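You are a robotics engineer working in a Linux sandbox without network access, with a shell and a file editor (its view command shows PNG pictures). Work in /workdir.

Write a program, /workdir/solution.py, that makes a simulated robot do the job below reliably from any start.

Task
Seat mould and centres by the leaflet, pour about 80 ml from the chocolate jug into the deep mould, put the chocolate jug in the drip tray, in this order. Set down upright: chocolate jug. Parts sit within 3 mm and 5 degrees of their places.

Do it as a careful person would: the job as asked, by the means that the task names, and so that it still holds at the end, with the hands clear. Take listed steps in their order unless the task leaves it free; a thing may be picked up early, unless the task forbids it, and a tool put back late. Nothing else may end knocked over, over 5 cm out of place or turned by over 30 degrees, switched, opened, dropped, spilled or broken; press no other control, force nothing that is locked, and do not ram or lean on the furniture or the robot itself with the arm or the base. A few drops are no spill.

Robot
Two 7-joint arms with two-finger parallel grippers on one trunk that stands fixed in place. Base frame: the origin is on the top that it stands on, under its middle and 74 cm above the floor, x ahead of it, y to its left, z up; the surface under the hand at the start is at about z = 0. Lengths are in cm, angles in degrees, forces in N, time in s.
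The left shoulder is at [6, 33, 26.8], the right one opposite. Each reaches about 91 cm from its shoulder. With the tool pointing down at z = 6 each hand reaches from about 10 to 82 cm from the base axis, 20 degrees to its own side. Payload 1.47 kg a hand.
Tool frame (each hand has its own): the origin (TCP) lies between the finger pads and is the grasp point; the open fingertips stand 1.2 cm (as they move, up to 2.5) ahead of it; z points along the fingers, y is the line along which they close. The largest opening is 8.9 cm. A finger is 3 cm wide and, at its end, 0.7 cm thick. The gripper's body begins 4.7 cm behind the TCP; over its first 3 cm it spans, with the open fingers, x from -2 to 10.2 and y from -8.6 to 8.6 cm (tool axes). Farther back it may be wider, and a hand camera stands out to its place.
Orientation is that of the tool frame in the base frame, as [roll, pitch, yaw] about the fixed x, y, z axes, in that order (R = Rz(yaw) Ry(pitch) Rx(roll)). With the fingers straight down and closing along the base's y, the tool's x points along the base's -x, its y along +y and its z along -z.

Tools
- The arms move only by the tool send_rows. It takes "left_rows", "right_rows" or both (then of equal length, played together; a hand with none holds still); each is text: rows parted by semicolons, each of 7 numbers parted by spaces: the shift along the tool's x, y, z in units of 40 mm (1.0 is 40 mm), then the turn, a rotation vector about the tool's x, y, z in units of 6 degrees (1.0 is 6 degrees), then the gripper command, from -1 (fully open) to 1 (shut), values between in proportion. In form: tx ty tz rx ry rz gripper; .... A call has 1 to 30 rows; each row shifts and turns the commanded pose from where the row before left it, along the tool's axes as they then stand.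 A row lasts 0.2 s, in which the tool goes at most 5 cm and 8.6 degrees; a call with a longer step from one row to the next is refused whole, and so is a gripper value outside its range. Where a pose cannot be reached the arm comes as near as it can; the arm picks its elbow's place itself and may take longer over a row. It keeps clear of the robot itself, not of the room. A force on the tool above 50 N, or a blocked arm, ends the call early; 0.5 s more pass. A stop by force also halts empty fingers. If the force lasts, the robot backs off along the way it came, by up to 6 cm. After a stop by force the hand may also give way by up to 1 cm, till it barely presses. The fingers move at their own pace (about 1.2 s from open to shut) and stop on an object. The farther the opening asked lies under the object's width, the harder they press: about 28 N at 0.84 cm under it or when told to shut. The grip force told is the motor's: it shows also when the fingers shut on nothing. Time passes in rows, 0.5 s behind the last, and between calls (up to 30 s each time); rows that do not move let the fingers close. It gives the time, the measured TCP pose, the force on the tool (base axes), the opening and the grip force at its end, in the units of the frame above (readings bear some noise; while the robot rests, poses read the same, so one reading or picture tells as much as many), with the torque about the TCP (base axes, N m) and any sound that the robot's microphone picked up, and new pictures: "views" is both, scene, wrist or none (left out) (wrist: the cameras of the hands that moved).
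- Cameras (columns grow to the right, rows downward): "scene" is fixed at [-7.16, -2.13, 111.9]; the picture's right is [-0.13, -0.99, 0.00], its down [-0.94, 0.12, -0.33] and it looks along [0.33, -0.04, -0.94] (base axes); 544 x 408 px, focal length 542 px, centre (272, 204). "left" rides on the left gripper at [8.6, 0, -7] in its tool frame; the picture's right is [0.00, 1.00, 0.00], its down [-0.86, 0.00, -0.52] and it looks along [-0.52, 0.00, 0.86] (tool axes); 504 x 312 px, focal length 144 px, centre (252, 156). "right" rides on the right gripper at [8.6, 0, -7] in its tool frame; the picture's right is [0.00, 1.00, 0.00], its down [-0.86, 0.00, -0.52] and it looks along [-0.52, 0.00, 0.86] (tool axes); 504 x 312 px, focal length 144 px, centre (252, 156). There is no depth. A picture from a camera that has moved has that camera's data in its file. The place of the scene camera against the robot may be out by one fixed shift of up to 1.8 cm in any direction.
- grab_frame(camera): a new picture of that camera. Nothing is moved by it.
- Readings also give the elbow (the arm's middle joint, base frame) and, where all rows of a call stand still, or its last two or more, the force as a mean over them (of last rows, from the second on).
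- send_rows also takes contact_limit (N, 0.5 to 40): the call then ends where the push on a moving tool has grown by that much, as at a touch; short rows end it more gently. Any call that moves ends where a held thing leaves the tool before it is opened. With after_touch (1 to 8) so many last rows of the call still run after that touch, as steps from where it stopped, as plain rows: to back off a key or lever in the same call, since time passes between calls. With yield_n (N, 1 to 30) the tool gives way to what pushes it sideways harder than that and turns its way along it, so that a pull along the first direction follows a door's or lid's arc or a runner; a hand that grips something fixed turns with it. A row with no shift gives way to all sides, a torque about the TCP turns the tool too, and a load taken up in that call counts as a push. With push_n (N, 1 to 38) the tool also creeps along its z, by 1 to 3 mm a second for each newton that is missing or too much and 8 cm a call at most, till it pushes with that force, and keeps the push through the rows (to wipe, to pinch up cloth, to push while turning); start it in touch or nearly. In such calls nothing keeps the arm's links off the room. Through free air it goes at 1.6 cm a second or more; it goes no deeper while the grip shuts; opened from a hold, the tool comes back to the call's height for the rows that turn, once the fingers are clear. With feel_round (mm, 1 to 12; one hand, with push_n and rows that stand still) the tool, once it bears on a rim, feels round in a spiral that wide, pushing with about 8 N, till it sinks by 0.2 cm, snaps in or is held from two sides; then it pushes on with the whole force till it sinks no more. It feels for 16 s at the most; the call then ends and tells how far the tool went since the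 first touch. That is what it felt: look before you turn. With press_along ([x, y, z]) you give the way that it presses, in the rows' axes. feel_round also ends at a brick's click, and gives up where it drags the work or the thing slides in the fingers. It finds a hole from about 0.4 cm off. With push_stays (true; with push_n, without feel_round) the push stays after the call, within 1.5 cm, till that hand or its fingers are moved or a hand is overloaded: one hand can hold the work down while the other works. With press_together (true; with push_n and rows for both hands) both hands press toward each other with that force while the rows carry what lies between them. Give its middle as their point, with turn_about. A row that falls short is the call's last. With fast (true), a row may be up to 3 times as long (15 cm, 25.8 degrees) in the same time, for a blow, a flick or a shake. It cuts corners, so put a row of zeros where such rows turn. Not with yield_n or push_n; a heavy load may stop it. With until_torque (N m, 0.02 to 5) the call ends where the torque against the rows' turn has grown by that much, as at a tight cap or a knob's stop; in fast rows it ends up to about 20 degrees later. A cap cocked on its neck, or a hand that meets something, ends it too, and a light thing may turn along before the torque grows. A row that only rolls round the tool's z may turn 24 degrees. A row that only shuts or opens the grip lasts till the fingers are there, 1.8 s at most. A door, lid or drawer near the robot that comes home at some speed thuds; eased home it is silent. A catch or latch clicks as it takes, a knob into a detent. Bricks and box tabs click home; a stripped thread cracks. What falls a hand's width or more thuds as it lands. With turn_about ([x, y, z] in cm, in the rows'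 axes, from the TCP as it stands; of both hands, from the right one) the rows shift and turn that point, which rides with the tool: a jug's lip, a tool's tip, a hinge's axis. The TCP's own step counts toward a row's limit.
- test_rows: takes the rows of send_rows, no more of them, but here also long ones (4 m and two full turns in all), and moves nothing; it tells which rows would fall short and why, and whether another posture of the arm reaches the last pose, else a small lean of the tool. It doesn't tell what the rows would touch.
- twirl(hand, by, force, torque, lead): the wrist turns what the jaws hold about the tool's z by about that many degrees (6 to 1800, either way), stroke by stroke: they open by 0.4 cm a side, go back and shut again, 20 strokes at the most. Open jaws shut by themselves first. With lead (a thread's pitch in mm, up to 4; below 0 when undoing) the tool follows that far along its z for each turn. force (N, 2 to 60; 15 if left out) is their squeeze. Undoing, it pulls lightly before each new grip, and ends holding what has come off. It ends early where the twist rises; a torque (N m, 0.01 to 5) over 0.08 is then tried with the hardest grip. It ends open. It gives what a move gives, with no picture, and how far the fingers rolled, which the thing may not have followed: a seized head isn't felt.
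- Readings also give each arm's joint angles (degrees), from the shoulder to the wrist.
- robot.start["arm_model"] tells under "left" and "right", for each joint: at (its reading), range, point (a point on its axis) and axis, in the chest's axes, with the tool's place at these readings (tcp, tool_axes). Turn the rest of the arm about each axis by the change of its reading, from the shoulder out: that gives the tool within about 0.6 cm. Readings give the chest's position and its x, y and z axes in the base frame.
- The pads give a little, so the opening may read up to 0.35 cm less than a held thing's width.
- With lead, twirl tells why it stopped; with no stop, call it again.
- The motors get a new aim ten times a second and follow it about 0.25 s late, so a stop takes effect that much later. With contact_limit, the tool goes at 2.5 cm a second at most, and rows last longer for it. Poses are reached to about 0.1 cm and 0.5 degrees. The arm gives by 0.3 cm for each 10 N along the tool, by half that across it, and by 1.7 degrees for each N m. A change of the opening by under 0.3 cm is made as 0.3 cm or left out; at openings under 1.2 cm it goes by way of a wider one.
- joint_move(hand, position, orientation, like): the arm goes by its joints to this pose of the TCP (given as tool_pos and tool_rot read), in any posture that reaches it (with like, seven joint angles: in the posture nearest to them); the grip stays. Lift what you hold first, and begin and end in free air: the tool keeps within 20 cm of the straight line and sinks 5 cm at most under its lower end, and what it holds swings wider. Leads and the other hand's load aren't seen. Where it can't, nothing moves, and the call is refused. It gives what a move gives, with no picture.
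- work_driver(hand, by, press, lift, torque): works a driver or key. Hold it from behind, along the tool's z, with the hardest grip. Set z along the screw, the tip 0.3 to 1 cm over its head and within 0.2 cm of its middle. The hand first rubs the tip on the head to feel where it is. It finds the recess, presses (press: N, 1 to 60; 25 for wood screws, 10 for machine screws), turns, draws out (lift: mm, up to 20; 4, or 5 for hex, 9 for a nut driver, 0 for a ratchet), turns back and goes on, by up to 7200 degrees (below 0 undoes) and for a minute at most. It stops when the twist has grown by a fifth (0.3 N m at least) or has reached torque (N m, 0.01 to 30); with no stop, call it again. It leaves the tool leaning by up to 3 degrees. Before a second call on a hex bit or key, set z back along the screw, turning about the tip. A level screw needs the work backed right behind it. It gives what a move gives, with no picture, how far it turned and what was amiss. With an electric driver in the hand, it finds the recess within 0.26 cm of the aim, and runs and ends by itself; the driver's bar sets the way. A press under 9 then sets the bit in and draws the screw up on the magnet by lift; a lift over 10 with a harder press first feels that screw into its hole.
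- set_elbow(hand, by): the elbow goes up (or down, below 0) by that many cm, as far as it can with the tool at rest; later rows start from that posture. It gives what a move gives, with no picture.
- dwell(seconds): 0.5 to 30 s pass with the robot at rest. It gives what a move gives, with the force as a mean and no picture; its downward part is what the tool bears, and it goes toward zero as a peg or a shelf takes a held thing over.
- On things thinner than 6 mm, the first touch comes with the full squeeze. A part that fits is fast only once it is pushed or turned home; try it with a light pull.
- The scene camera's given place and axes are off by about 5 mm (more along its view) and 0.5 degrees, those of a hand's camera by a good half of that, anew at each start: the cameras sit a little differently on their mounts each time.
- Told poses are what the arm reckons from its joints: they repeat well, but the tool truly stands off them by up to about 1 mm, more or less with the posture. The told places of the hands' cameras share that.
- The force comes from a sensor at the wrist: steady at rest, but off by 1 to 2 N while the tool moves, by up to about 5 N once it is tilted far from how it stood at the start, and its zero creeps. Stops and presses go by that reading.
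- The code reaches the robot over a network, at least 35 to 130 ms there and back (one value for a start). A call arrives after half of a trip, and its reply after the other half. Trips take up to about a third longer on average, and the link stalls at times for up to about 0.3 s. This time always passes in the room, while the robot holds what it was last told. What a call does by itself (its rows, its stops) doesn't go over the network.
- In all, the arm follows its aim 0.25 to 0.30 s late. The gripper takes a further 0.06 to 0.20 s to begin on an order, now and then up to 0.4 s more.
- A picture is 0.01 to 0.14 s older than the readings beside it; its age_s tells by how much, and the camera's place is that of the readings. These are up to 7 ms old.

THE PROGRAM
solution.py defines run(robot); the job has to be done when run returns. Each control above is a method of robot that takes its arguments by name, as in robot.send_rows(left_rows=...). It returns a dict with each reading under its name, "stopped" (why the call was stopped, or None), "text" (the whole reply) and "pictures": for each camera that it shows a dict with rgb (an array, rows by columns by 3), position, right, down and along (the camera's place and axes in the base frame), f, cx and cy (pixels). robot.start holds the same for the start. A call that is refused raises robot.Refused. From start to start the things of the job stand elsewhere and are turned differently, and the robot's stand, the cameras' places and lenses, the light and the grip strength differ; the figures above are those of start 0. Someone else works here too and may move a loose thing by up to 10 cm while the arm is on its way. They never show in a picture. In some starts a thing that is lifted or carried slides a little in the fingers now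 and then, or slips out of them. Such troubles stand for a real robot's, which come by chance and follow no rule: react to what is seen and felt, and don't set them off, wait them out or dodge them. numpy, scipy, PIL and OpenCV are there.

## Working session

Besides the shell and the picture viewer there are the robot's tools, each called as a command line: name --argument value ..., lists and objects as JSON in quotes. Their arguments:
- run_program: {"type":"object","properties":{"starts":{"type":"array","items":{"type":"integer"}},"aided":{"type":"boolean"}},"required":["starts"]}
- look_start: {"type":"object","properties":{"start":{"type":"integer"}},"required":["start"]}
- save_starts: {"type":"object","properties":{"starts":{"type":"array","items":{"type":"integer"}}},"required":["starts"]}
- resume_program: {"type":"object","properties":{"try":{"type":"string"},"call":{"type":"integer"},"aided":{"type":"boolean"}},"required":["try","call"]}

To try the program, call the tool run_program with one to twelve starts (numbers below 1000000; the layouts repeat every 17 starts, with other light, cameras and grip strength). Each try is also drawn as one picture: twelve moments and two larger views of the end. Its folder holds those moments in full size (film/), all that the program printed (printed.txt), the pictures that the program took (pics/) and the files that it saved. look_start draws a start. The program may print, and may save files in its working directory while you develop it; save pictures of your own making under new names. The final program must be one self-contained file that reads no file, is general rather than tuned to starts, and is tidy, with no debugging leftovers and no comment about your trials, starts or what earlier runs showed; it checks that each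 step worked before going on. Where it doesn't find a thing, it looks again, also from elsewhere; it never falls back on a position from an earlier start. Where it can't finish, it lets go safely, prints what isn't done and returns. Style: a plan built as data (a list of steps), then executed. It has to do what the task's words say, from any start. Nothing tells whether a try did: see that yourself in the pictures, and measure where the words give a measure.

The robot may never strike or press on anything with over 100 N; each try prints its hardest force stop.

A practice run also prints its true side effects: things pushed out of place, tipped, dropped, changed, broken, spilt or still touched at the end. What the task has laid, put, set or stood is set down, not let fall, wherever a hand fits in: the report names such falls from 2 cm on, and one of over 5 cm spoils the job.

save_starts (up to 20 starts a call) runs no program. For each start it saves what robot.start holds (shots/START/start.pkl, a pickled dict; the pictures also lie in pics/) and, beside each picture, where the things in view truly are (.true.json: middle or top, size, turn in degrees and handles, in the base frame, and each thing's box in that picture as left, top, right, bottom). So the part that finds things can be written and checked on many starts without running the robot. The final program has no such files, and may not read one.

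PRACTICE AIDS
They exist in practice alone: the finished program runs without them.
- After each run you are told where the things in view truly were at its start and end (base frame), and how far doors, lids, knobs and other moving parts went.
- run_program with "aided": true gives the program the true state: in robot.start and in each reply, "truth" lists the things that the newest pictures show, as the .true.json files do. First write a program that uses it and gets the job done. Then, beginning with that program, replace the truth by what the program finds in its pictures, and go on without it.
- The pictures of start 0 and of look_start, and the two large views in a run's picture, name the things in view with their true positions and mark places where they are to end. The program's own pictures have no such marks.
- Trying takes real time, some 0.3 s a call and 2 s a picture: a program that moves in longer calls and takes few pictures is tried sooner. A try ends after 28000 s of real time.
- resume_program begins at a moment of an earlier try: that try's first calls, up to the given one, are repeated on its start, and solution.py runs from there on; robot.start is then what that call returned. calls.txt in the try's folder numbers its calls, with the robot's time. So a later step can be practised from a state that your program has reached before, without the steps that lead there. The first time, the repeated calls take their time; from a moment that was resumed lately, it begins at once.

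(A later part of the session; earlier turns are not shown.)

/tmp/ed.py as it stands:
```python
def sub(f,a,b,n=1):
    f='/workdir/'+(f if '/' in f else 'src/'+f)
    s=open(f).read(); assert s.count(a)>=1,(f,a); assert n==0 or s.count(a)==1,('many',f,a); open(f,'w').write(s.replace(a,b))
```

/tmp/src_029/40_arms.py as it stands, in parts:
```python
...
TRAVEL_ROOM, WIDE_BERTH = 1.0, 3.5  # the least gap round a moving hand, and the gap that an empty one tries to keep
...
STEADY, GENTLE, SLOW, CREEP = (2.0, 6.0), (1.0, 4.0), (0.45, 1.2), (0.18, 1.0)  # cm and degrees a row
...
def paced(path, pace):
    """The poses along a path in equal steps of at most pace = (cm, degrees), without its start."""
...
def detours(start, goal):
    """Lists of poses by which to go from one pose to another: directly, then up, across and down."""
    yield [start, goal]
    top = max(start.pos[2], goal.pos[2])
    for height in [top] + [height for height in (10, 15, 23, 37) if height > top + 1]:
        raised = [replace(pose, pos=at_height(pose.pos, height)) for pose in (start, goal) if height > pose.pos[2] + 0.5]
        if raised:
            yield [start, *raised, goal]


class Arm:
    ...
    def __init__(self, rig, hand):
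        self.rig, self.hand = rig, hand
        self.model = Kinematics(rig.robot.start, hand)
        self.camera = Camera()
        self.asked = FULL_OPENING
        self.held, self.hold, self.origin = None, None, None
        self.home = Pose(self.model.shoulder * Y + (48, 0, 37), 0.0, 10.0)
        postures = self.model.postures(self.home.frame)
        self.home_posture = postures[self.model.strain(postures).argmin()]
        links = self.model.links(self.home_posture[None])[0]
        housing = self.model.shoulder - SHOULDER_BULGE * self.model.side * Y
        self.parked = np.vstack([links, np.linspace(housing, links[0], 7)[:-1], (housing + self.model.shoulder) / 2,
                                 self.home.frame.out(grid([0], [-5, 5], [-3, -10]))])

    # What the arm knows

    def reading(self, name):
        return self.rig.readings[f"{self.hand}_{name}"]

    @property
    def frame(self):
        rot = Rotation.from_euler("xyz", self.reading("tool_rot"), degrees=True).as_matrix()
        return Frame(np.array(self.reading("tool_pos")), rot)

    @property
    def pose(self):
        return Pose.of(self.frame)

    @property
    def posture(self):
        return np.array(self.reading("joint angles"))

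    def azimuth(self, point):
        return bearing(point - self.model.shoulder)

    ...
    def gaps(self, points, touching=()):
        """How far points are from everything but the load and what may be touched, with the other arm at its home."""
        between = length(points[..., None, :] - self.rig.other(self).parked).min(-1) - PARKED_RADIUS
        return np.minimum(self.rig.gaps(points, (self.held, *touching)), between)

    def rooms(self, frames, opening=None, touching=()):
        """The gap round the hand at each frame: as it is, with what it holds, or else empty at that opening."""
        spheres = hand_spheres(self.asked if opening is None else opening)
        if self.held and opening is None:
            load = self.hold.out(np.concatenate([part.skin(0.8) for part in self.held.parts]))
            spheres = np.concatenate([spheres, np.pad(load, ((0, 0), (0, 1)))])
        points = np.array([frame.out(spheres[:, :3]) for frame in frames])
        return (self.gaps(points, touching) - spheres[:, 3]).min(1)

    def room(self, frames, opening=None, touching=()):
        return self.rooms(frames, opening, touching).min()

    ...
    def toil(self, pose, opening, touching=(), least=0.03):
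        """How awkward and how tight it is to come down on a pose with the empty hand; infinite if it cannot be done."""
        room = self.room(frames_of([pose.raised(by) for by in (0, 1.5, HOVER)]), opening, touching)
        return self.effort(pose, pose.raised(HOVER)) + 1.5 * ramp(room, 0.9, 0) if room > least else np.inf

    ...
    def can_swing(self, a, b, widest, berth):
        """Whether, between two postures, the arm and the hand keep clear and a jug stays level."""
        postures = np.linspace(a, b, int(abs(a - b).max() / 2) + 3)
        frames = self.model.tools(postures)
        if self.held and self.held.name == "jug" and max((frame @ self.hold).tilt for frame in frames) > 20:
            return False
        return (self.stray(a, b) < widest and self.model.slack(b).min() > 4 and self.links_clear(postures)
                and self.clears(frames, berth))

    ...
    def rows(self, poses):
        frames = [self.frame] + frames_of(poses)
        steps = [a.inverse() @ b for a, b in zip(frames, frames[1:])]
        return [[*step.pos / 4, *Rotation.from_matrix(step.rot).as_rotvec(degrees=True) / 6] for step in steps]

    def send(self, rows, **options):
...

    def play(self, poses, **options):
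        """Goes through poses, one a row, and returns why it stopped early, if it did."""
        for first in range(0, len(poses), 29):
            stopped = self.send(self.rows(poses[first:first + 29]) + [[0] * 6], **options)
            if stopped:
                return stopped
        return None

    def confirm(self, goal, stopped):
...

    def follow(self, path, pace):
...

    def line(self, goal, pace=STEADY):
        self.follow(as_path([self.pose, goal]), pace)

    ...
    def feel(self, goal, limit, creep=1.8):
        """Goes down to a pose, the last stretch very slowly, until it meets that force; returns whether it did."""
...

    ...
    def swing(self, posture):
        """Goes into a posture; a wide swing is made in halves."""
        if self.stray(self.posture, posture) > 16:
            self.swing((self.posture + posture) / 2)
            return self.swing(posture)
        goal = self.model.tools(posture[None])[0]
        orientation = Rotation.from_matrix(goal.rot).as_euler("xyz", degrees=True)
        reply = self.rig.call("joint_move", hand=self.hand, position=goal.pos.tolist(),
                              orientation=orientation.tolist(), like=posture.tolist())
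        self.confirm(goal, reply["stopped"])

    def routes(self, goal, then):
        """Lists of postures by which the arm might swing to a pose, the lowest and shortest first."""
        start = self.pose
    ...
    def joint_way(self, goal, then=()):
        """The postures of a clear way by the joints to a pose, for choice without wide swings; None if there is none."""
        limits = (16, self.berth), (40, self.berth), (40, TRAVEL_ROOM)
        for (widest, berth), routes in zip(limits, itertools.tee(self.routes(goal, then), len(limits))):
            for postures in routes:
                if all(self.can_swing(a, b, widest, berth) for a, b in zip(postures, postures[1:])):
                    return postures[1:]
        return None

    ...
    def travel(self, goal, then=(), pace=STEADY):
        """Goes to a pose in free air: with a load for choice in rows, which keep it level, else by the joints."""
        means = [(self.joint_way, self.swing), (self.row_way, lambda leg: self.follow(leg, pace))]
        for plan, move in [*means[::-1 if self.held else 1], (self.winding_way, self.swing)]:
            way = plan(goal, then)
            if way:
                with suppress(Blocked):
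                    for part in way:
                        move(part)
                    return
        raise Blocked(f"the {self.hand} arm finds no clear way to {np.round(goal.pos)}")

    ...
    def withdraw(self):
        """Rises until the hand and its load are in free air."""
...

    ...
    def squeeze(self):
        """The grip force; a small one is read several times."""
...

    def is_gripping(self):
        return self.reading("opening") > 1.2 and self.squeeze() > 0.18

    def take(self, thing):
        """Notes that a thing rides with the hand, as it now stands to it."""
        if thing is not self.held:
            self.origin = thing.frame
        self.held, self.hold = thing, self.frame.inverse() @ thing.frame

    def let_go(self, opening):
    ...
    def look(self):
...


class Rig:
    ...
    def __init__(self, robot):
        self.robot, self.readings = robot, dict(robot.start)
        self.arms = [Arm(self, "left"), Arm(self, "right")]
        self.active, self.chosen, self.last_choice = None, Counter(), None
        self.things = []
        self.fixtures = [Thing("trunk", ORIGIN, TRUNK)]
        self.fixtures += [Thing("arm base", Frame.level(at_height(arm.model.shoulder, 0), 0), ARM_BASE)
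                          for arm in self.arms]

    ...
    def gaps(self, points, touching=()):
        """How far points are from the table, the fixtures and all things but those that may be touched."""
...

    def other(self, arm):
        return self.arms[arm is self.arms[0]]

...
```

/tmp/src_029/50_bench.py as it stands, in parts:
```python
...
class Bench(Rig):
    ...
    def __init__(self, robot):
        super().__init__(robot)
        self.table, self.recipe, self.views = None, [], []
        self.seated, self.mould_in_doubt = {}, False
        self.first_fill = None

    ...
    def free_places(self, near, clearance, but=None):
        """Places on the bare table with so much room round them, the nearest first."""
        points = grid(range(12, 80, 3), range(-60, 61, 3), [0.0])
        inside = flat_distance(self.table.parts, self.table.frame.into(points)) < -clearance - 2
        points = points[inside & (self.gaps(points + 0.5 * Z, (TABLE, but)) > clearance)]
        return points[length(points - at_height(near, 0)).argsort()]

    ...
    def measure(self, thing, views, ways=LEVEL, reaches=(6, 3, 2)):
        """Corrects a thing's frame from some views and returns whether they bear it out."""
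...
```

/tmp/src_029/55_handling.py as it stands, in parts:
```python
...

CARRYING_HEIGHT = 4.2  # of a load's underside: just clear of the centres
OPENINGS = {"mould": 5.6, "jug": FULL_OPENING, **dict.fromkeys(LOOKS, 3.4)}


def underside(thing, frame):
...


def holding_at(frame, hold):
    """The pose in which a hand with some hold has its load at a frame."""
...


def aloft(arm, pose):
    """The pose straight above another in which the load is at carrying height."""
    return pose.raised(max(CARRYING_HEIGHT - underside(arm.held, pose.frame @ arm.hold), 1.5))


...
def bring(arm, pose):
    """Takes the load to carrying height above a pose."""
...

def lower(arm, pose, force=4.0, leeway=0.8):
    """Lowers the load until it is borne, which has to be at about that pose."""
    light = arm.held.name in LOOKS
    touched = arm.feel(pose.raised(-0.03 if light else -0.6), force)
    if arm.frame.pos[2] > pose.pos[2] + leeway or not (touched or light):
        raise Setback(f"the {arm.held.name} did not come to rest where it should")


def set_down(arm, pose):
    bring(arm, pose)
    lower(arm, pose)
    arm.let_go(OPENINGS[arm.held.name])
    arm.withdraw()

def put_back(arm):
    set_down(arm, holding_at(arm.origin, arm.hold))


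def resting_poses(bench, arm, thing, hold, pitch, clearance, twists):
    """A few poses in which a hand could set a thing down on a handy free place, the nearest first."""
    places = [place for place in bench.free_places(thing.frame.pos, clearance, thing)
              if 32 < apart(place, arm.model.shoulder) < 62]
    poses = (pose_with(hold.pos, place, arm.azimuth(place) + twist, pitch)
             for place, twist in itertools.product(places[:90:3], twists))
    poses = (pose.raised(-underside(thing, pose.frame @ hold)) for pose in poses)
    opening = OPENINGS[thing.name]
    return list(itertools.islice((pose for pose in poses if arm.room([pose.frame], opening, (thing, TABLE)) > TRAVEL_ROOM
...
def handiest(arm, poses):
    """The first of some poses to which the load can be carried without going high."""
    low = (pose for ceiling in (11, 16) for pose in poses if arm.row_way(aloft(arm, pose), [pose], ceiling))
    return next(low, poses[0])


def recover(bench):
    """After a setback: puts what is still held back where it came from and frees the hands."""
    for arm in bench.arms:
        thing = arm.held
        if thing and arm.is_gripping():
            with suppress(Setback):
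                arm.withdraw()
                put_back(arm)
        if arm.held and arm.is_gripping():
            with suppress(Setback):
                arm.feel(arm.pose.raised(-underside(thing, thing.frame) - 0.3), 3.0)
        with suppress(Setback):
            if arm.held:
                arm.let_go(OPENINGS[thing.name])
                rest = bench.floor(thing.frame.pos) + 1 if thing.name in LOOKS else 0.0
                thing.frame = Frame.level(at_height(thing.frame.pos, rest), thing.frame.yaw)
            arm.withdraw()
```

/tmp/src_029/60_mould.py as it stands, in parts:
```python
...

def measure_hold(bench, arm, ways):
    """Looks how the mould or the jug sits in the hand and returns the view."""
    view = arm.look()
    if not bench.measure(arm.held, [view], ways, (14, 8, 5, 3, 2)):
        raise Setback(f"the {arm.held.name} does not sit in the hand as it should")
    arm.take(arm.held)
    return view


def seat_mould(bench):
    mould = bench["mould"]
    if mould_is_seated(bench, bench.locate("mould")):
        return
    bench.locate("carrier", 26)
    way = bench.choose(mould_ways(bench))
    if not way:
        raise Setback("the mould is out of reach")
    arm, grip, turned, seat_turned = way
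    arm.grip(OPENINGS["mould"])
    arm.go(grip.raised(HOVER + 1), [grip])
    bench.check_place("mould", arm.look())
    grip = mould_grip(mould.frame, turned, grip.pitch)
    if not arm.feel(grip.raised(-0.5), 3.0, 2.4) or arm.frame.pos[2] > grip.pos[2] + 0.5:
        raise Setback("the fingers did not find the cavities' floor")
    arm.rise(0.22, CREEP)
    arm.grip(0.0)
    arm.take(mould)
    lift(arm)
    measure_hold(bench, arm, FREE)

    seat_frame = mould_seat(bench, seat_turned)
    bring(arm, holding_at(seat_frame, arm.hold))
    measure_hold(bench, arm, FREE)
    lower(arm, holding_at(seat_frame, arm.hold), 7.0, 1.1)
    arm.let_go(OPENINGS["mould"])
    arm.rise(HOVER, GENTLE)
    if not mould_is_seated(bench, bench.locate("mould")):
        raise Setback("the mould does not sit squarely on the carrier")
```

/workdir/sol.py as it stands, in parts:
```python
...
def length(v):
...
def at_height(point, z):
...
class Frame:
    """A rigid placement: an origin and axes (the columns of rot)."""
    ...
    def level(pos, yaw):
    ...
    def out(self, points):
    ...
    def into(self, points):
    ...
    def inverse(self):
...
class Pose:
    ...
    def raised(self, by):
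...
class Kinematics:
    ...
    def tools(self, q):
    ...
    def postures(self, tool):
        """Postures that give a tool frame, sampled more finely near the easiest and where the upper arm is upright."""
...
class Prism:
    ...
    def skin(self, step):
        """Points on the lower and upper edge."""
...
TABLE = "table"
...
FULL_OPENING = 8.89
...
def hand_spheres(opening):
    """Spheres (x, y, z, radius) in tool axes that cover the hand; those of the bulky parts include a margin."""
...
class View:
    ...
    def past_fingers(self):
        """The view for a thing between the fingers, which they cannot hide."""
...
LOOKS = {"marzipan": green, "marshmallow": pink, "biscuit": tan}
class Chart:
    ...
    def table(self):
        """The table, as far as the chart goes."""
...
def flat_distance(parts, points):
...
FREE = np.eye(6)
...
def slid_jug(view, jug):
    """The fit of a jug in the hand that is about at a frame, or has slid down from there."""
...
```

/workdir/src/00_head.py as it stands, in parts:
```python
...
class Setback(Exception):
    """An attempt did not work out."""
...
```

```bash
cd /workdir && ./py - <<'E'
from ed import sub
A='40_arms.py'
sub(A,"(10, 15, 23, 37) if height > top + 1]","(11, 15, 23, 37) if height > top + 1]")
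sub(A,'''        self.held, self.hold, self.origin = None, None, None
''','''        self.held, self.hold, self.origin, self.width = None, None, None, 0.0
        self.sightings = []
''')
sub(A,'''    def azimuth(self, point):''','''    @property
    def has_jug(self):
        return self.held is not None and self.held.name == "jug"

    def azimuth(self, point):''')
sub(A,'''        spheres = hand_spheres(self.asked if opening is None else opening)
        if self.held and opening is None:
            load = self.hold.out(np.concatenate([part.skin(0.8) for part in self.held.parts]))
            spheres = np.concatenate([spheres, np.pad(load, ((0, 0), (0, 1)))])
        points = np.array([frame.out(spheres[:, :3]) for frame in frames])
        return (self.gaps(points, touching) - spheres[:, 3]).min(1)
''','''        spheres, inland = hand_spheres(self.asked if opening is None else opening), np.inf
        if self.held and opening is None:
            load = self.hold.out(np.concatenate([part.skin(0.8) for part in self.held.parts]))
            spheres = np.concatenate([spheres, np.pad(load, ((0, 0), (0, 1)))])
            inland = self.rig.inland(np.array([frame.out(self.hold.pos) for frame in frames])) - 2
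        points = np.array([frame.out(spheres[:, :3]) for frame in frames])
        return np.minimum((self.gaps(points, touching) - spheres[:, 3]).min(1), inland)
''')
sub(A,'''if self.held and self.held.name == "jug" and max(''','''if self.has_jug and max(''')
sub(A,'''        """Goes through poses, one a row, and returns why it stopped early, if it did."""
''','''        """Goes through poses, one a row, and returns why it stopped early, if it did."""
        levelling = np.array(self.rows([self.pose])[0])
        if length(levelling) > 0.5:
            count = int(length(levelling)) + 1
            self.send([levelling / count] * count)
''')
sub(A,'''    def line(self, goal, pace=STEADY):''','''    def escort(self, path):
        """Follows a path with the jug in short, guarded stretches and looks after each whether it has slid."""
        poses = paced(path, GENTLE)
        for first in range(0, len(poses), 4):
            stretch = poses[first:first + 4]
            self.confirm(stretch[-1], self.play(stretch, contact_limit=5.0))
            self.check_jug()

    def line(self, goal, pace=STEADY):''')
sub(A,'''        self.confirm(goal, reply["stopped"])
''','''        self.confirm(goal, reply["stopped"])
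        if self.has_jug:
            self.check_jug()
''')
sub(A,'''                if all(self.can_swing(a, b, widest, berth) for a, b in zip(postures, postures[1:])):
                    return postures[1:]''','''                rooms = self.rooms(self.model.tools(np.array(postures)))
                if (rooms.min() > min(TRAVEL_ROOM, rooms[0], rooms[-1]) - 0.1
                        and all(self.can_swing(a, b, widest, berth) for a, b in zip(postures, postures[1:]))):
                    return postures[1:]''')
sub(A,'''        means = [(self.joint_way, self.swing), (self.row_way, lambda leg: self.follow(leg, pace))]
''','''        follow = self.escort if self.has_jug else lambda leg: self.follow(leg, pace)
        means = [(self.joint_way, self.swing), (self.row_way, follow)]
''')
sub(A,'''return self.reading("opening") > 1.2 and self.squeeze() > 0.18''','''return self.reading("opening") > max(self.width - 0.6, 1.2) and self.squeeze() > 0.18''')
sub(A,'''            self.origin = thing.frame
        self.held, self.hold = thing, self.frame.inverse() @ thing.frame
''','''            self.origin, self.width, self.sightings = thing.frame, self.reading("opening"), []
        self.held, self.hold = thing, self.frame.inverse() @ thing.frame

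    def sight_jug(self):
        """Measures how the jug sits in the hand and returns how far that is from before."""
        view, jug = self.look().past_fingers(), self.held
        found = slid_jug(view, jug.frame)
        if found.support < 0.45:
            raise Setback("the jug does not sit in the hand as it should")
        slide, jug.frame = length(found.frame.pos - jug.frame.pos), found.frame
        self.take(jug)
        self.sightings.append((view, jug.frame))
        return slide

    def check_jug(self):
        if self.sight_jug() > 0.35:
            raise Setback("the jug has slid in the hand")
''')
sub(A,'''        self.things = []
''','''        self.table, self.things = None, []
''')
sub(A,'''    def other(self, arm):''','''    def inland(self, points):
        """How far points are inside the table's edge."""
        return -flat_distance(self.table.parts, self.table.frame.into(points))

    def other(self, arm):''')
B='50_bench.py'
sub(B,"self.table, self.recipe, self.views = None, [], []","self.recipe, self.views = [], []")
sub(B,'''        inside = flat_distance(self.table.parts, self.table.frame.into(points)) < -clearance - 2
        points = points[inside & (self.gaps(points + 0.5 * Z, (TABLE, but)) > clearance)]''','''        points = points[np.minimum(self.inland(points) - 2, self.gaps(points + 0.5 * Z, (TABLE, but))) > clearance]''')
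H='55_handling.py'
sub(H,'''CARRYING_HEIGHT = 4.2  # of a load's underside: just clear of the centres
''','''CARRYING_HEIGHT = 4.2  # of a load's underside: just clear of the centres
JUG_CARRYING_HEIGHT = 2.6  # just clear of the tray, so that the jug goes round the mould
''')
sub(H,'''    return pose.raised(max(CARRYING_HEIGHT - underside(arm.held, pose.frame @ arm.hold), 1.5))''','''    height = JUG_CARRYING_HEIGHT if arm.has_jug else CARRYING_HEIGHT
    return pose.raised(max(height - underside(arm.held, pose.frame @ arm.hold), 1.5))''')
sub(H,'''    light = arm.held.name in LOOKS
    touched = arm.feel(pose.raised(-0.03 if light else -0.6), force)
    if arm.frame.pos[2] > pose.pos[2] + leeway or not (touched or light):
        raise Setback(f"the {arm.held.name} did not come to rest where it should")


def set_down(arm, pose):
    bring(arm, pose)
    lower(arm, pose)
''','''    light, height = arm.held.name in LOOKS, pose.frame.out(arm.hold.pos)[2]
    touched = arm.feel(pose.raised(-0.03 if light else -0.6), force)
    if arm.has_jug:
        arm.sight_jug()
    if arm.held.frame.pos[2] > height + leeway or not (touched or light):
        raise Setback(f"the {arm.held.name} did not come to rest where it should")


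def set_down(arm, pose):
    bring(arm, pose)
    lower(arm, pose, leeway=0.5 if arm.has_jug else 0.8)
''')
sub(H,'''def put_back(arm):
    set_down(arm, holding_at(arm.origin, arm.hold))
''','''def put_back(arm):
    """Sets the load down where it came from; the jug rather right where it is, if there is room."""
    thing, place = arm.held, arm.origin
    if arm.has_jug:
        arm.sight_jug()
        below = Frame.level(at_height(thing.frame.pos, 0), thing.frame.yaw)
        pose = holding_at(below, arm.hold)
        if arm.room([pose.frame], touching=(TABLE,)) > 1.2 and arm.toil(pose, FULL_OPENING, (thing,), 0.3) < np.inf:
            place = below
    arm.withdraw()
    set_down(arm, holding_at(place, arm.hold))
''')
sub(H,"for ceiling in (11, 16)","for ceiling in (12, 16)")
sub(H,'''        thing = arm.held
        if thing and arm.is_gripping():
            with suppress(Setback):
                arm.withdraw()
                put_back(arm)
        if arm.held and arm.is_gripping():''','''        thing = arm.held
        for _ in range(3):
            if arm.held and arm.is_gripping():
                with suppress(Setback):
                    put_back(arm)
        if arm.held and arm.is_gripping():''')
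M='60_mould.py'
sub(M,'''def measure_hold(bench, arm, ways):
    """Looks how the mould or the jug sits in the hand and returns the view."""
    view = arm.look()
    if not bench.measure(arm.held, [view], ways, (14, 8, 5, 3, 2)):
        raise Setback(f"the {arm.held.name} does not sit in the hand as it should")
    arm.take(arm.held)
    return view
''','''def measure_hold(bench, arm):
    """Looks how the mould sits in the hand."""
    if not bench.measure(arm.held, [arm.look()], FREE, (14, 8, 5, 3, 2)):
        raise Setback("the mould does not sit in the hand as it should")
    arm.take(arm.held)
''')
sub(M,"measure_hold(bench, arm, FREE)","measure_hold(bench, arm)",0)
E
grep -n "put_back" src/*.py
```

```text
src/55_handling.py:56:def put_back(arm):
src/55_handling.py:94:                    put_back(arm)
src/64_jug.py:203:        put_back(arm)
```

```bash
cd /workdir && wc -l src/*.py && cat src/64_jug.py
```

```text
    27 src/00_head.py
   236 src/10_geometry.py
   126 src/20_things.py
    86 src/30_views.py
   224 src/32_finding.py
   212 src/34_fitting.py
   505 src/40_arms.py
   267 src/50_bench.py
   103 src/55_handling.py
    74 src/60_mould.py
   195 src/62_centres.py
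   213 src/64_jug.py
    59 src/90_plan.py
  2327 total
# ---------------------------------------------------------------- the jug

GRIP_HEIGHT = 6.5
LIP = np.array([2.82 + SPOUT_LENGTH, 0.0, JUG.high])
MOST_TILT = 89.9
JUG_AREA = np.pi * JUG_BORE ** 2
CLINGING = 8.0  # what stays in a tilted jug beyond the level of its lip
HELD_BACK = 8.0  # in the first go, which shows how the jug empties
TRAY_LEEWAY = Prism(5.0, 3.0, -1.0, 1.0, 0.8)  # where on the tray's floor the jug's axis may stand


def kept_at(tilt):
    """How much chocolate stays in the jug at a tilt."""
    across = np.linspace(-JUG_BORE, JUG_BORE, 200)
    depths = np.maximum(JUG.high - JUG_FLOOR - (JUG_BORE - across) * np.tan(np.radians(tilt)), 0)
    return CLINGING + np.trapezoid(2 * depths * np.sqrt(JUG_BORE ** 2 - across ** 2), across)


def tilt_keeping(amount):
    return brentq(lambda tilt: kept_at(tilt) - amount, 1, MOST_TILT) if amount > kept_at(MOST_TILT) else MOST_TILT


def jug_grip(jug, turned, pitch):
    return Pose(jug.out(GRIP_HEIGHT * Z), jug.yaw + turned, pitch)


def pouring_poses(bench, hold, heading, tilts=(0, 30, 60, MOST_TILT)):
    """Poses that tilt the jug with its lip over the mould's middle, as low as the centres allow."""
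    spheres, poses = hand_spheres(2 * JUG.corner), []
    for tilt in tilts:
        rot = turn(Z, heading) @ turn(Y, tilt)
        jug = Frame(bench["carrier"].frame.pos - rot @ LIP, rot)
        pose = holding_at(jug, hold)
        lowest = min(underside(bench["jug"], jug), (pose.frame.out(spheres[:, :3])[:, 2] - spheres[:, 3]).min())
        poses.append(pose.raised(CARRYING_HEIGHT - lowest))
    return poses


def pouring_ways(bench, arm, hold):
    for twist in range(-120, 121, 20):
        heading = arm.azimuth(bench["carrier"].frame.pos) + twist
        poses = pouring_poses(bench, hold, heading)
        if arm.room(frames_of(poses), 2 * JUG.corner, (bench["jug"],)) > 0.8:
            effort = arm.effort(poses[0], poses[-1])
            if effort < np.inf and arm.posture_for(poses[0], poses[1:]) is not None:
                yield effort + abs(twist) / 200, arm, poses[0], heading


def tray_ways(bench, arm, hold):
    tray = bench["tray"].frame
    outward = arm.azimuth(tray.pos)
    for twist, short in itertools.product(range(-150, 151, 30), (0, 1.0, 1.8, 2.5, 3.2)):
        heading = outward + twist
        axis = tray.pos + 0.9 * toward(heading) - short * toward(outward)
        if TRAY_LEEWAY.distance(tray.into(axis)) < 0:
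            pose = holding_at(Frame.level(at_height(axis, TRAY_FLOOR), heading), hold)
            yield arm.toil(pose, FULL_OPENING, (bench["jug"],), 0.5) + short / 2, arm, pose


def least_cost(ways):
    return min((way[0] for way in ways), default=np.inf)


def grip_jug(bench, arm, turned, pitch):
    """Grips the jug round its body, looking before and after, and lifts it."""
    jug = bench["jug"]
    arm.grip(FULL_OPENING)
    grip = jug_grip(jug.frame, turned, pitch)
    arm.go(grip.raised(7), [grip])
    for _ in range(2):
        bench.check_place("jug", arm.look(), SHIFTS[:2], 1.0)
        if arm.feel(jug_grip(jug.frame, turned, pitch), 3.0, 0.5):
            raise Setback("a finger met something by the jug")
    arm.grip(0.0)
    arm.take(jug)
    check_grip(arm)
    measure_hold(bench, arm, SHIFTS[:2])
    lift(arm)


def jug_grips(bench, slants):
    """Every (cost, arm, grip, turned) by which the jug can be gripped at one of some (turned, pitch)."""
    for arm, (turned, pitch) in itertools.product(bench.arms, slants):
        grip = jug_grip(bench["jug"].frame, turned, pitch)
        toil = arm.toil(grip, FULL_OPENING, (), 0.3) + arm.effort(grip.raised(7)) / 4
        if toil < np.inf:
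            yield toil, arm, grip, turned


ANY_SLANT = tuple(itertools.product((0, 180, 30, -30, 150, 210), (0, 20, 35)))
POURING_SLANTS = ((0, 35), (0, 45), (0, 55))


def turn_jug(bench):
    """Stands the jug on a free place with its handle toward the arm."""
    jug = bench["jug"]
    ways = list(jug_grips(bench, ANY_SLANT))
    for _ in ways:
        arm, grip, turned = bench.choose(ways)
        hold = grip.frame.inverse() @ jug.frame
        goals = resting_poses(bench, arm, jug, hold, grip.pitch, 7.5, turned + np.array([0, 30, -30]))
        if goals:
            grip_jug(bench, arm, turned, grip.pitch)
            set_down(arm, handiest(arm, goals))
            return
    raise Setback("the jug cannot be gripped where it is")


def take_jug(bench, slants, onward):
    """Picks the jug up with a grip for which onward(arm, hold) is cheap; turns it first if there is none."""
    for _ in range(3):
        bench.locate("jug", 16)
        jug = bench["jug"].frame
        way = bench.choose((toil + onward(arm, grip.frame.inverse() @ jug) + abs(grip.pitch - 50) / 25, arm, grip, turned)
                           for toil, arm, grip, turned in jug_grips(bench, slants))
        if way:
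            arm, grip, turned = way
            grip_jug(bench, arm, turned, grip.pitch)
            return arm
        turn_jug(bench)
    raise Setback("there is no fit grip on the jug")


def gauge(bench, arm):
    """How much chocolate is in the jug that a hand holds upright; None if no surface shows."""
    bench.dwell(2.0)
    mouth = arm.hold.out(JUG.high * Z)
    views = [measure_hold(bench, arm, SHIFTS), arm.look()]
    if length(arm.hold.out(JUG.high * Z) - mouth) > 0.25:
        raise Setback("the jug has slid in the hand")
    levels = [level for level in (chocolate_level(view, arm.held.frame) for view in views) if level is not None]
    return JUG_AREA * max(np.mean(levels) - JUG_FLOOR, 0) if levels else None


def carry_jug_to_mould(bench, arm):
    """Brings the jug to where it can be tilted over the mould, and returns the heading of its spout there."""
    for _, _, upright, heading in sorted(pouring_ways(bench, arm, arm.hold), key=lambda way: way[0]):
        with suppress(Blocked):
            arm.go(upright, pouring_poses(bench, arm.hold, heading)[1:], GENTLE)
            return heading
    raise Setback("the jug cannot be tilted over the mould")


def tip_jug(bench, arm, heading, onset, tilt):
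    """Tilts the jug, slowly from where it is about to run, lets it run dry and drip off, and rights it."""
    rising, running = (as_path(pouring_poses(bench, arm.hold, heading, np.linspace(a, b, 12)))
                       for a, b in ((0, onset), (onset, tilt)))
    upright = Pose(rising[0, :3], *rising[0, 3:])
    arm.line(upright, GENTLE)
    try:
        arm.follow(rising, GENTLE)
        arm.follow(running, SLOW)
        bench.dwell(12.0)
        arm.follow(running[::-1], GENTLE)
        bench.dwell(2.0)
        arm.follow(rising[::-1], GENTLE)
    except Setback:
        arm.line(upright, GENTLE)
        raise
    check_grip(arm)


def pour(bench, amount):
    """Pours by tilting the jug just so far that the rest stays in, gauges that rest, and tops up."""
    if bench.first_fill is not None:
        bench.locate("carrier", 26)
    elif bench.mould_in_doubt:
        refind_mould(bench)
    bench.locate("tray", 20)
    arm = take_jug(bench, POURING_SLANTS, lambda arm, hold: least_cost(pouring_ways(bench, arm, hold))
                   + min(least_cost(tray_ways(bench, arm, hold)), 4))
    heading = carry_jug_to_mould(bench, arm)
    fill, surplus = gauge(bench, arm), -HELD_BACK
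    if bench.first_fill is None:
        check_mould(bench, arm.look())
        if fill is None:
            raise Setback("no chocolate shows in the jug")
        bench.first_fill = fill
    rest = max(bench.first_fill - amount, 0)
    for _ in range(5):
        if fill is None or fill < rest + 3.0:
            print(f"poured about {bench.first_fill - (fill or 0):.0f} ml")
            return
        bench.check_place("carrier", arm.look())
        tilt = tilt_keeping(rest - surplus)
        tip_jug(bench, arm, heading, min(tilt_keeping(fill), tilt) - 8, tilt)
        fill = gauge(bench, arm)
        surplus = (fill or 0) - kept_at(tilt)
    raise Setback("too little has run out of the jug")


def jug_is_in_tray(bench):
    jug, tray = bench["jug"], bench["tray"]
    return (bench.measure(tray, [bench.locate("jug", 16)])
            and TRAY_LEEWAY.distance(tray.frame.into(at_height(jug.frame.pos, 0))) < 0.5)


def stand_jug_in_tray(bench):
    arm = next((arm for arm in bench.arms if arm.held), None)
    if arm is None and jug_is_in_tray(bench):
        return
    if arm and least_cost(tray_ways(bench, arm, arm.hold)) == np.inf:
        put_back(arm)
        arm = None
    if arm is None:
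        bench.locate("tray", 20)
        arm = take_jug(bench, ANY_SLANT + POURING_SLANTS, lambda arm, hold: least_cost(tray_ways(bench, arm, hold)))
    way = bench.choose(tray_ways(bench, arm, arm.hold))
    if not way:
        raise Setback("the tray is out of reach")
    set_down(arm, way[1])
    if not jug_is_in_tray(bench):
        raise Setback("the jug does not stand in the tray")
```

```bash
cd /workdir && cat src/00_head.py src/10_geometry.py src/20_things.py
```

```text
"""Makes a batch of chocolates with a two-armed robot.

The mould and the centres are seated as the leaflet shows, chocolate is poured
over them, and the jug is stood in the drip tray. Everything is found with the
hand cameras. Lengths are in cm, angles in degrees, forces in N, volumes in ml.
"""

import itertools
from collections import Counter
from contextlib import suppress
from copy import copy
from dataclasses import dataclass, replace
from functools import cached_property

import cv2
import numpy as np
from scipy.ndimage import map_coordinates
from scipy.optimize import brentq, least_squares
from scipy.spatial.transform import Rotation


class Setback(Exception):
    """An attempt did not work out."""


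class Blocked(Setback):
    """A move was given up before it began."""
# ---------------------------------------------------------------- geometry

X, Y, Z = np.eye(3)


def turn(axis, angle):
    """Rotation matrices about unit axes; both arguments may be batches."""
    axis = np.asarray(axis, float)
    angle = np.radians(np.asarray(angle, float))[..., None, None]
    cross = np.cross(np.eye(3), axis[..., None, :])
    return np.eye(3) + np.sin(angle) * cross + (1 - np.cos(angle)) * (cross @ cross)


def spin(vector):
    """The rotation matrix of a rotation vector."""
    return Rotation.from_rotvec(vector, degrees=True).as_matrix()


def length(v):
    return np.linalg.norm(v, axis=-1)


def unit(v):
    return np.asarray(v, float) / np.maximum(length(v), 1e-9)[..., None]


def dot(a, b):
    return (a * b).sum(-1)


def wrap(angle, period=360.0):
    return (angle + period / 2) % period - period / 2


def toward(heading):
    """The level unit vector (or vectors) of a heading."""
    angle = np.radians(heading)
    return np.stack([np.cos(angle), np.sin(angle), 0 * angle], -1)


def bearing(v):
    return float(np.degrees(np.arctan2(v[1], v[0])))


def at_height(point, z):
    return np.array([point[0], point[1], z], float)


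def apart(a, b):
    """The level distance between two points."""
    return float(np.hypot(a[0] - b[0], a[1] - b[1]))


def angle_about(axis, a, b):
    """The turn about an axis that brings a nearest to b."""
    return np.degrees(np.arctan2(dot(axis, np.cross(a, b)), dot(a, b) - dot(axis, a) * dot(axis, b)))


def turns_giving(axis, a, b, value):
    """Both turns of a about an axis after which a . b equals value; nan where there is none."""
    fixed = dot(axis, a) * dot(axis, b)
    size = np.hypot(dot(axis, np.cross(a, b)), dot(a, b) - fixed)
    with np.errstate(invalid="ignore", divide="ignore"):
        spread = np.degrees(np.arccos((value - fixed) / size))
    middle = angle_about(axis, a, b)
    return np.stack([middle + spread, middle - spread])


@dataclass(frozen=True, eq=False)
class Frame:
    """A rigid placement: an origin and axes (the columns of rot)."""

    pos: np.ndarray
    rot: np.ndarray

    @staticmethod
    def level(pos, yaw):
        return Frame(np.asarray(pos, float), turn(Z, yaw))

    @property
    def yaw(self):
        return bearing(self.rot[:, 0])

    @property
    def tilt(self):
        return float(np.degrees(np.arccos(np.clip(self.rot[2, 2], -1, 1))))

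    def out(self, points):
        return np.asarray(points, float) @ self.rot.T + self.pos

    def into(self, points):
        return (np.asarray(points, float) - self.pos) @ self.rot

    def __matmul__(self, other):
        return Frame(self.out(other.pos), self.rot @ other.rot)

    def inverse(self):
        return Frame(-self.pos @ self.rot, self.rot.T)

    def nudged(self, change):
        """Shifted by change[:3] and turned by change[3:], both in its own axes."""
        return self @ Frame(change[:3], spin(change[3:]))


ORIGIN = Frame.level(np.zeros(3), 0)


@dataclass(frozen=True, eq=False)
class Pose:
    """A tool pose whose fingers close along a level line.

    The camera's side faces `heading`. At pitch 0 the fingers point down; a
    positive pitch swings them toward the heading, with the camera on top.
    """

    pos: np.ndarray
    heading: float
    pitch: float = 0.0

    @staticmethod
    def of(frame):
        heading = bearing(frame.rot[:, 1]) + 90
        along = frame.rot[:, 2]
        return Pose(frame.pos, heading, float(np.degrees(np.arctan2(along @ toward(heading), -along[2]))))

    @cached_property
    def frame(self):
        return Frame(self.pos, turn(Z, self.heading) @ np.diag([1.0, -1.0, -1.0]) @ turn(Y, self.pitch))

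    def moved(self, shift):
        return replace(self, pos=self.pos + shift)

    def raised(self, by):
        return self.moved(by * Z)

    def backed(self, by):
        return self.moved(-by * self.frame.rot[:, 2])


def pose_with(point, place, heading, pitch=0.0):
    """The pose that has a point given in tool axes at a place."""
    place = np.asarray(place, float)
    return Pose(place - Pose(np.zeros(3), heading, pitch).frame.out(point), heading, pitch)


class Kinematics:
    """One arm's joints, from the robot's own model of them."""

    def __init__(self, start, hand):
        model = start["arm_model"][hand]
        chest, origin = np.array(start["chest axes"]), np.array(start["chest position"])
        self.zero = np.array(model["at"])
        self.low, self.high = np.array(model["range"]).T
        self.point = np.array(model["point"]) @ chest + origin
        self.axis = unit(np.array(model["axis"]) @ chest)
        self.tcp = np.array(model["tcp"]) @ chest + origin
        self.rot = Rotation.from_matrix((np.array(model["tool_axes"]) @ chest).T).as_matrix()
        self.shoulder = self.point[0]
        self.side = np.sign(self.shoulder[1])

    def chain(self, q):
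        """For a batch of postures: the joints' and the TCP's places, and how each link is turned."""
        rots, places = [np.tile(np.eye(3), (len(q), 1, 1))], [np.tile(self.shoulder, (len(q), 1))]
        for j, link in enumerate(np.diff([*self.point, self.tcp], axis=0)):
            rots.append(rots[-1] @ turn(self.axis[j], q[:, j] - self.zero[j]))
            places.append(places[-1] + rots[-1] @ link)
        return np.stack(places, 1), np.stack(rots[1:], 1)

    def tools(self, q):
        places, rots = self.chain(q)
        return [Frame(place, rot @ self.rot) for place, rot in zip(places[:, 7], rots[:, 6])]

    def links(self, q):
        """Centres of spheres of LINK_RADIUS that cover the arm; its elbow and wrist stand out on the outer side."""
        places, rots = self.chain(q)
        top, elbow, wrist = places[:, 2], places[:, 3], places[:, 4]
        elbow_out, wrist_out = (self.side * rots[:, j] @ self.axis[j] for j in (3, 5))
        fore = rots[:, 4] @ (self.axis[4] * np.sign(self.axis[4] @ (self.point[4] - self.point[3])))
        return np.stack([top, elbow, elbow + 8 * elbow_out, wrist - 26 * fore + 7 * elbow_out, wrist - 18 * fore,
                         wrist - 9 * fore + 4.5 * wrist_out, wrist + 5.5 * wrist_out, wrist], 1)

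    def track(self, q, frames):
        """The postures that the arm goes through in rows: it moves its joints as little as it can."""
        postures = []
        for frame in frames:
            for _ in range(2):
                places, rots = (part[0] for part in self.chain(q[None]))
                axes = np.einsum("jab,jb->ja", rots, self.axis)
                rates = np.hstack([np.radians(np.cross(axes, places[7] - places[:7])), axes]).T
                miss = Rotation.from_matrix(frame.rot @ (rots[6] @ self.rot).T).as_rotvec(degrees=True)
                q = q + np.linalg.lstsq(rates, np.r_[frame.pos - places[7], miss], rcond=1e-3)[0]
            postures.append(q)
        return np.array(postures)

    def postures(self, tool):
        """Postures that give a tool frame, sampled more finely near the easiest and where the upper arm is upright."""
        coarse = self.solve(tool, np.arange(self.low[6], self.high[6], 3.0))
        if not len(coarse):
            return coarse
        middles = coarse[[self.strain(coarse).argmin(), abs(coarse[:, 1]).argmin()], 6]
        return np.concatenate([coarse, self.solve(tool, np.add.outer(middles, np.arange(-3, 3, 0.2)).ravel())])

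    def solve(self, tool, last_joint):
        """All postures within the joints' ranges that give a tool frame, for some angles of the last joint."""
        a, elbow, wrist = self.axis, self.point[3], self.point[5]
        d7 = last_joint - self.zero[6]
        whole = tool.rot @ self.rot.T
        six = whole @ turn(a[6], -d7)
        reach = tool.pos + whole @ (self.point[6] - self.tcp) + six @ (wrist - self.point[6]) - self.shoulder
        fore, upper = wrist - elbow, elbow - self.shoulder
        d4 = turns_giving(a[3], fore, upper, (dot(reach, reach) - fore @ fore - upper @ upper) / 2)
        d4 = np.where(abs(wrap(d4[0] + self.zero[3] - 100)) < abs(wrap(d4[1] + self.zero[3] - 100)), *d4)
        bend = turn(a[3], d4)
        line, aim = unit(upper + bend @ fore), unit(reach)
        normal = unit(np.cross(line, aim))
        swing = turn(normal, angle_about(normal, line, aim))
        three = turn(aim, turns_giving(aim, swing @ bend @ a[4], six @ a[5], a[4] @ a[5])) @ swing
        rest = np.swapaxes(three @ bend, -1, -2) @ six
        d5 = angle_about(a[4], a[5], rest @ a[5])
        d6 = angle_about(a[5], a[4], turn(a[4], -d5) @ rest @ a[4])
        d2 = turns_giving(a[1], a[2], a[0], dot(three @ a[2], a[0]))
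        d1 = angle_about(a[0], turn(a[1], d2) @ a[2], three @ a[2])
        d3 = angle_about(a[2], a[1], turn(a[1], -d2) @ turn(a[0], -d1) @ three @ a[1])
        q = np.stack(np.broadcast_arrays(d1, d2, d3, d4, d5, d6, d7), -1).reshape(-1, 7) + self.zero
        middle = (self.low + self.high) / 2
        q = wrap(q - middle) + middle
        return q[self.slack(q).min(1, initial=np.inf) > 5]

    def slack(self, q):
        return np.minimum(q - self.low, self.high - q)

    def strain(self, q):
        """How far postures are from an easy one: elbow up, no joint near its end, arm neither stretched nor folded."""
        return ((q[..., 2] / 70) ** 2 + (q[..., 4] / 90) ** 2 + (q[..., 6] / 150) ** 4
                + 2 * np.exp(-self.slack(q) / 10).sum(-1)
                + np.exp((35 - q[..., 3]) / 10) + np.exp((q[..., 3] - 170) / 4))
# ---------------------------------------------------------------- the things and the hand


@dataclass(frozen=True)
class Prism:
    """A rounded rectangle about (x, y), drawn out from low to high; a cylinder if the corners take up the sides."""

    long: float
    wide: float
    low: float
    high: float
    corner: float = 0.0
    x: float = 0.0
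    y: float = 0.0

    @property
    def core(self):
        return np.array([self.long, self.wide]) / 2 - self.corner

    def distance(self, points):
        """Signed distance from the surface, negative inside."""
        over = abs(points[..., :2] - (self.x, self.y)) - self.core
        side = length(np.maximum(over, 0)) + np.minimum(over.max(-1), 0) - self.corner
        cap = np.maximum(self.low - points[..., 2], points[..., 2] - self.high)
        return np.hypot(np.maximum(side, 0), np.maximum(cap, 0)) + np.minimum(np.maximum(side, cap), 0)

    def outline(self, step):
        """Points round the rectangle at z = 0, anticlockwise, and their outward normals."""
        corners = np.array([[1, -1], [1, 1], [-1, 1], [-1, -1], [1, -1]]) * self.core
        points, headings = [], []
        for side, (a, b) in enumerate(zip(corners, corners[1:])):
            straight, bent = round(length(b - a) / step), round(self.corner * np.pi / 2 / step)
            points += [a + (b - a) * (i + 0.5) / straight for i in range(straight)] + [b] * bent
            headings += [90.0 * side] * straight + [90 * (side + (i + 0.5) / bent) for i in range(bent)]
        normals = toward(np.array(headings))
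        return np.pad(np.array(points) + (self.x, self.y), ((0, 0), (0, 1))) + self.corner * normals, normals

    def skin(self, step):
        """Points on the lower and upper edge."""
        points = self.outline(step)[0]
        return np.concatenate([points + self.low * Z, points + self.high * Z])


def cylinder(radius, low, high):
    return Prism(2 * radius, 2 * radius, low, high, radius)


@dataclass(eq=False)
class Thing:
    name: str
    frame: Frame
    parts: tuple

    @cached_property
    def radius(self):
        return max(length(np.array([abs(p.x) + p.long / 2, abs(p.y) + p.wide / 2, max(-p.low, p.high)]))
                   for p in self.parts)

    def distance(self, points):
        local = self.frame.into(points)
        return np.min([part.distance(local) for part in self.parts], 0)


TABLE = "table"
CENTRE = cylinder(1.05, -1.0, 1.0)
BOARD = Prism(22.0, 17.0, 0.0, 0.8, 0.3)
TRAY = Prism(12.0, 10.0, 0.0, 1.35, 2.0)
TRAY_FLOOR = 0.4
CARRIER = Prism(25.0, 17.0, 0.0, 0.55)
CARRIER_BARS = Prism(21.4, 14.0, 0.0, 1.4)
MOULD = Prism(19.8, 12.0, 0.0, 1.9)
MOULD_SQUASH = 0.86  # its width in a firm grip, as a share
MOULD_TABS = Prism(23.8, 3.5, 1.6, 1.9, 1.0)
MOULD_REST = Prism(19.4, 12.0, 0.0, 2.0)
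CAVITY = Prism(3.8, 2.8, 0.35, 1.5)
CAVITIES = {(row, column): replace(CAVITY, x=4.6 * (column - 1.5), y=3.6 * (1 - row))
            for row in range(3) for column in range(4)}
JUG = cylinder(2.85, 0.0, 8.5)
JUG_BORE, JUG_FLOOR, SPOUT_LENGTH = 2.75, 0.1, 0.84
JUG_SPOUT = Prism(2.0, 2.0, 7.0, 8.5, 1.0, x=2.7)
JUG_HANDLE = Prism(3.6, 0.8, 2.4, 7.8, x=-4.6)
SHEET = Prism(42.0, 29.7, -0.1, 0.0, y=14.85)
SHEET_LEAN = Frame(np.zeros(3), turn(X, 61))
DRAWING_SCALE = 0.555  # of the leaflet's view from above
STEP_ICONS = ((-3.9, 19.4), (6.1, 19.6), (-24.1, 6.3))  # from the middle of that view
SHEET_STAND = Prism(42.0, 29.7, -14.0, 0.0, y=14.85)
WALL = Prism(60.0, 400.0, 0.0, 200.0, x=30.0)
TRUNK = (cylinder(5.2, 0, 8), Prism(17.4, 6.2, 7.8, 10.6, 0.5, x=-1.5), Prism(20.0, 5.0, 10, 110, 2.0, x=-8.0))
ARM_BASE = (cylinder(6.6, 0, 2), cylinder(5.2, 0, 32))

MOULD_WALLS = (replace(MOULD, high=CAVITY.high),
               *(replace(MOULD, wide=0.4, y=side * 5.8) for side in (1, -1)),
               *(replace(MOULD_TABS, long=2.4, x=side * 10.7) for side in (1, -1)),
               *(replace(MOULD, long=0.4, x=side * 9.7) for side in (1, -1)))
PARTS = {"board": (BOARD,), "tray": (TRAY,), "carrier": (CARRIER, CARRIER_BARS), "mould": MOULD_WALLS,
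         "jug": (JUG, JUG_SPOUT, JUG_HANDLE), "leaflet": (SHEET_STAND,)}

LINK_RADIUS = 5.0
FULL_OPENING = 8.89
FINGER_WIDTH = 3.0
CAMERA_PLACE = np.array([8.6, 0.0, -7.0])
SIGHT_LINE = turn(Y, -10) @ Z


def fingertip(opening):
    """How far the fingertips stand ahead of the TCP."""
    return float(np.interp(opening, [0.0, 2.0, 3.2, 4.4, 5.7, FULL_OPENING], [2.53, 2.54, 2.49, 2.38, 2.18, 1.25]))


def grid(xs, ys, zs, *rest):
    return np.array([(*point, *rest) for point in itertools.product(xs, ys, zs)], float)


def hand_spheres(opening):
    """Spheres (x, y, z, radius) in tool axes that cover the hand; those of the bulky parts include a margin."""
    tip, inner = fingertip(opening), opening / 2
    across = np.linspace(-FINGER_WIDTH / 2, FINGER_WIDTH / 2, 5)
    finger = np.concatenate([grid(across, [inner, inner + 0.7], [tip, tip - 0.9], 0.0),
                             grid(across[::2], [inner + 0.1, inner + 1.2], [tip - 2.0, tip - 3.4], 0.1),
                             grid([-0.8, 0.8], [inner + 1.5], [tip - 5.0], 1.3),
                             grid([-0.6, 0.6], [inner / 2 + 4.0], [-4.6], 1.6)])
    return np.concatenate([finger, finger * [1, -1, 1, 1],
                           grid([0], np.linspace(-6.6, 6.6, 7), [-7.0], 2.7),
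                           [(8.6, 0, -7.2, 2.9), (7.0, 0, -10.0, 2.0), (5.5, 0, -13.0, 2.0)],
                           grid([0], [-2.5, 2.5], [-10.5], 4.0),
                           grid([0], [0], [-15.0, -19.0, -24.0], LINK_RADIUS)])
```

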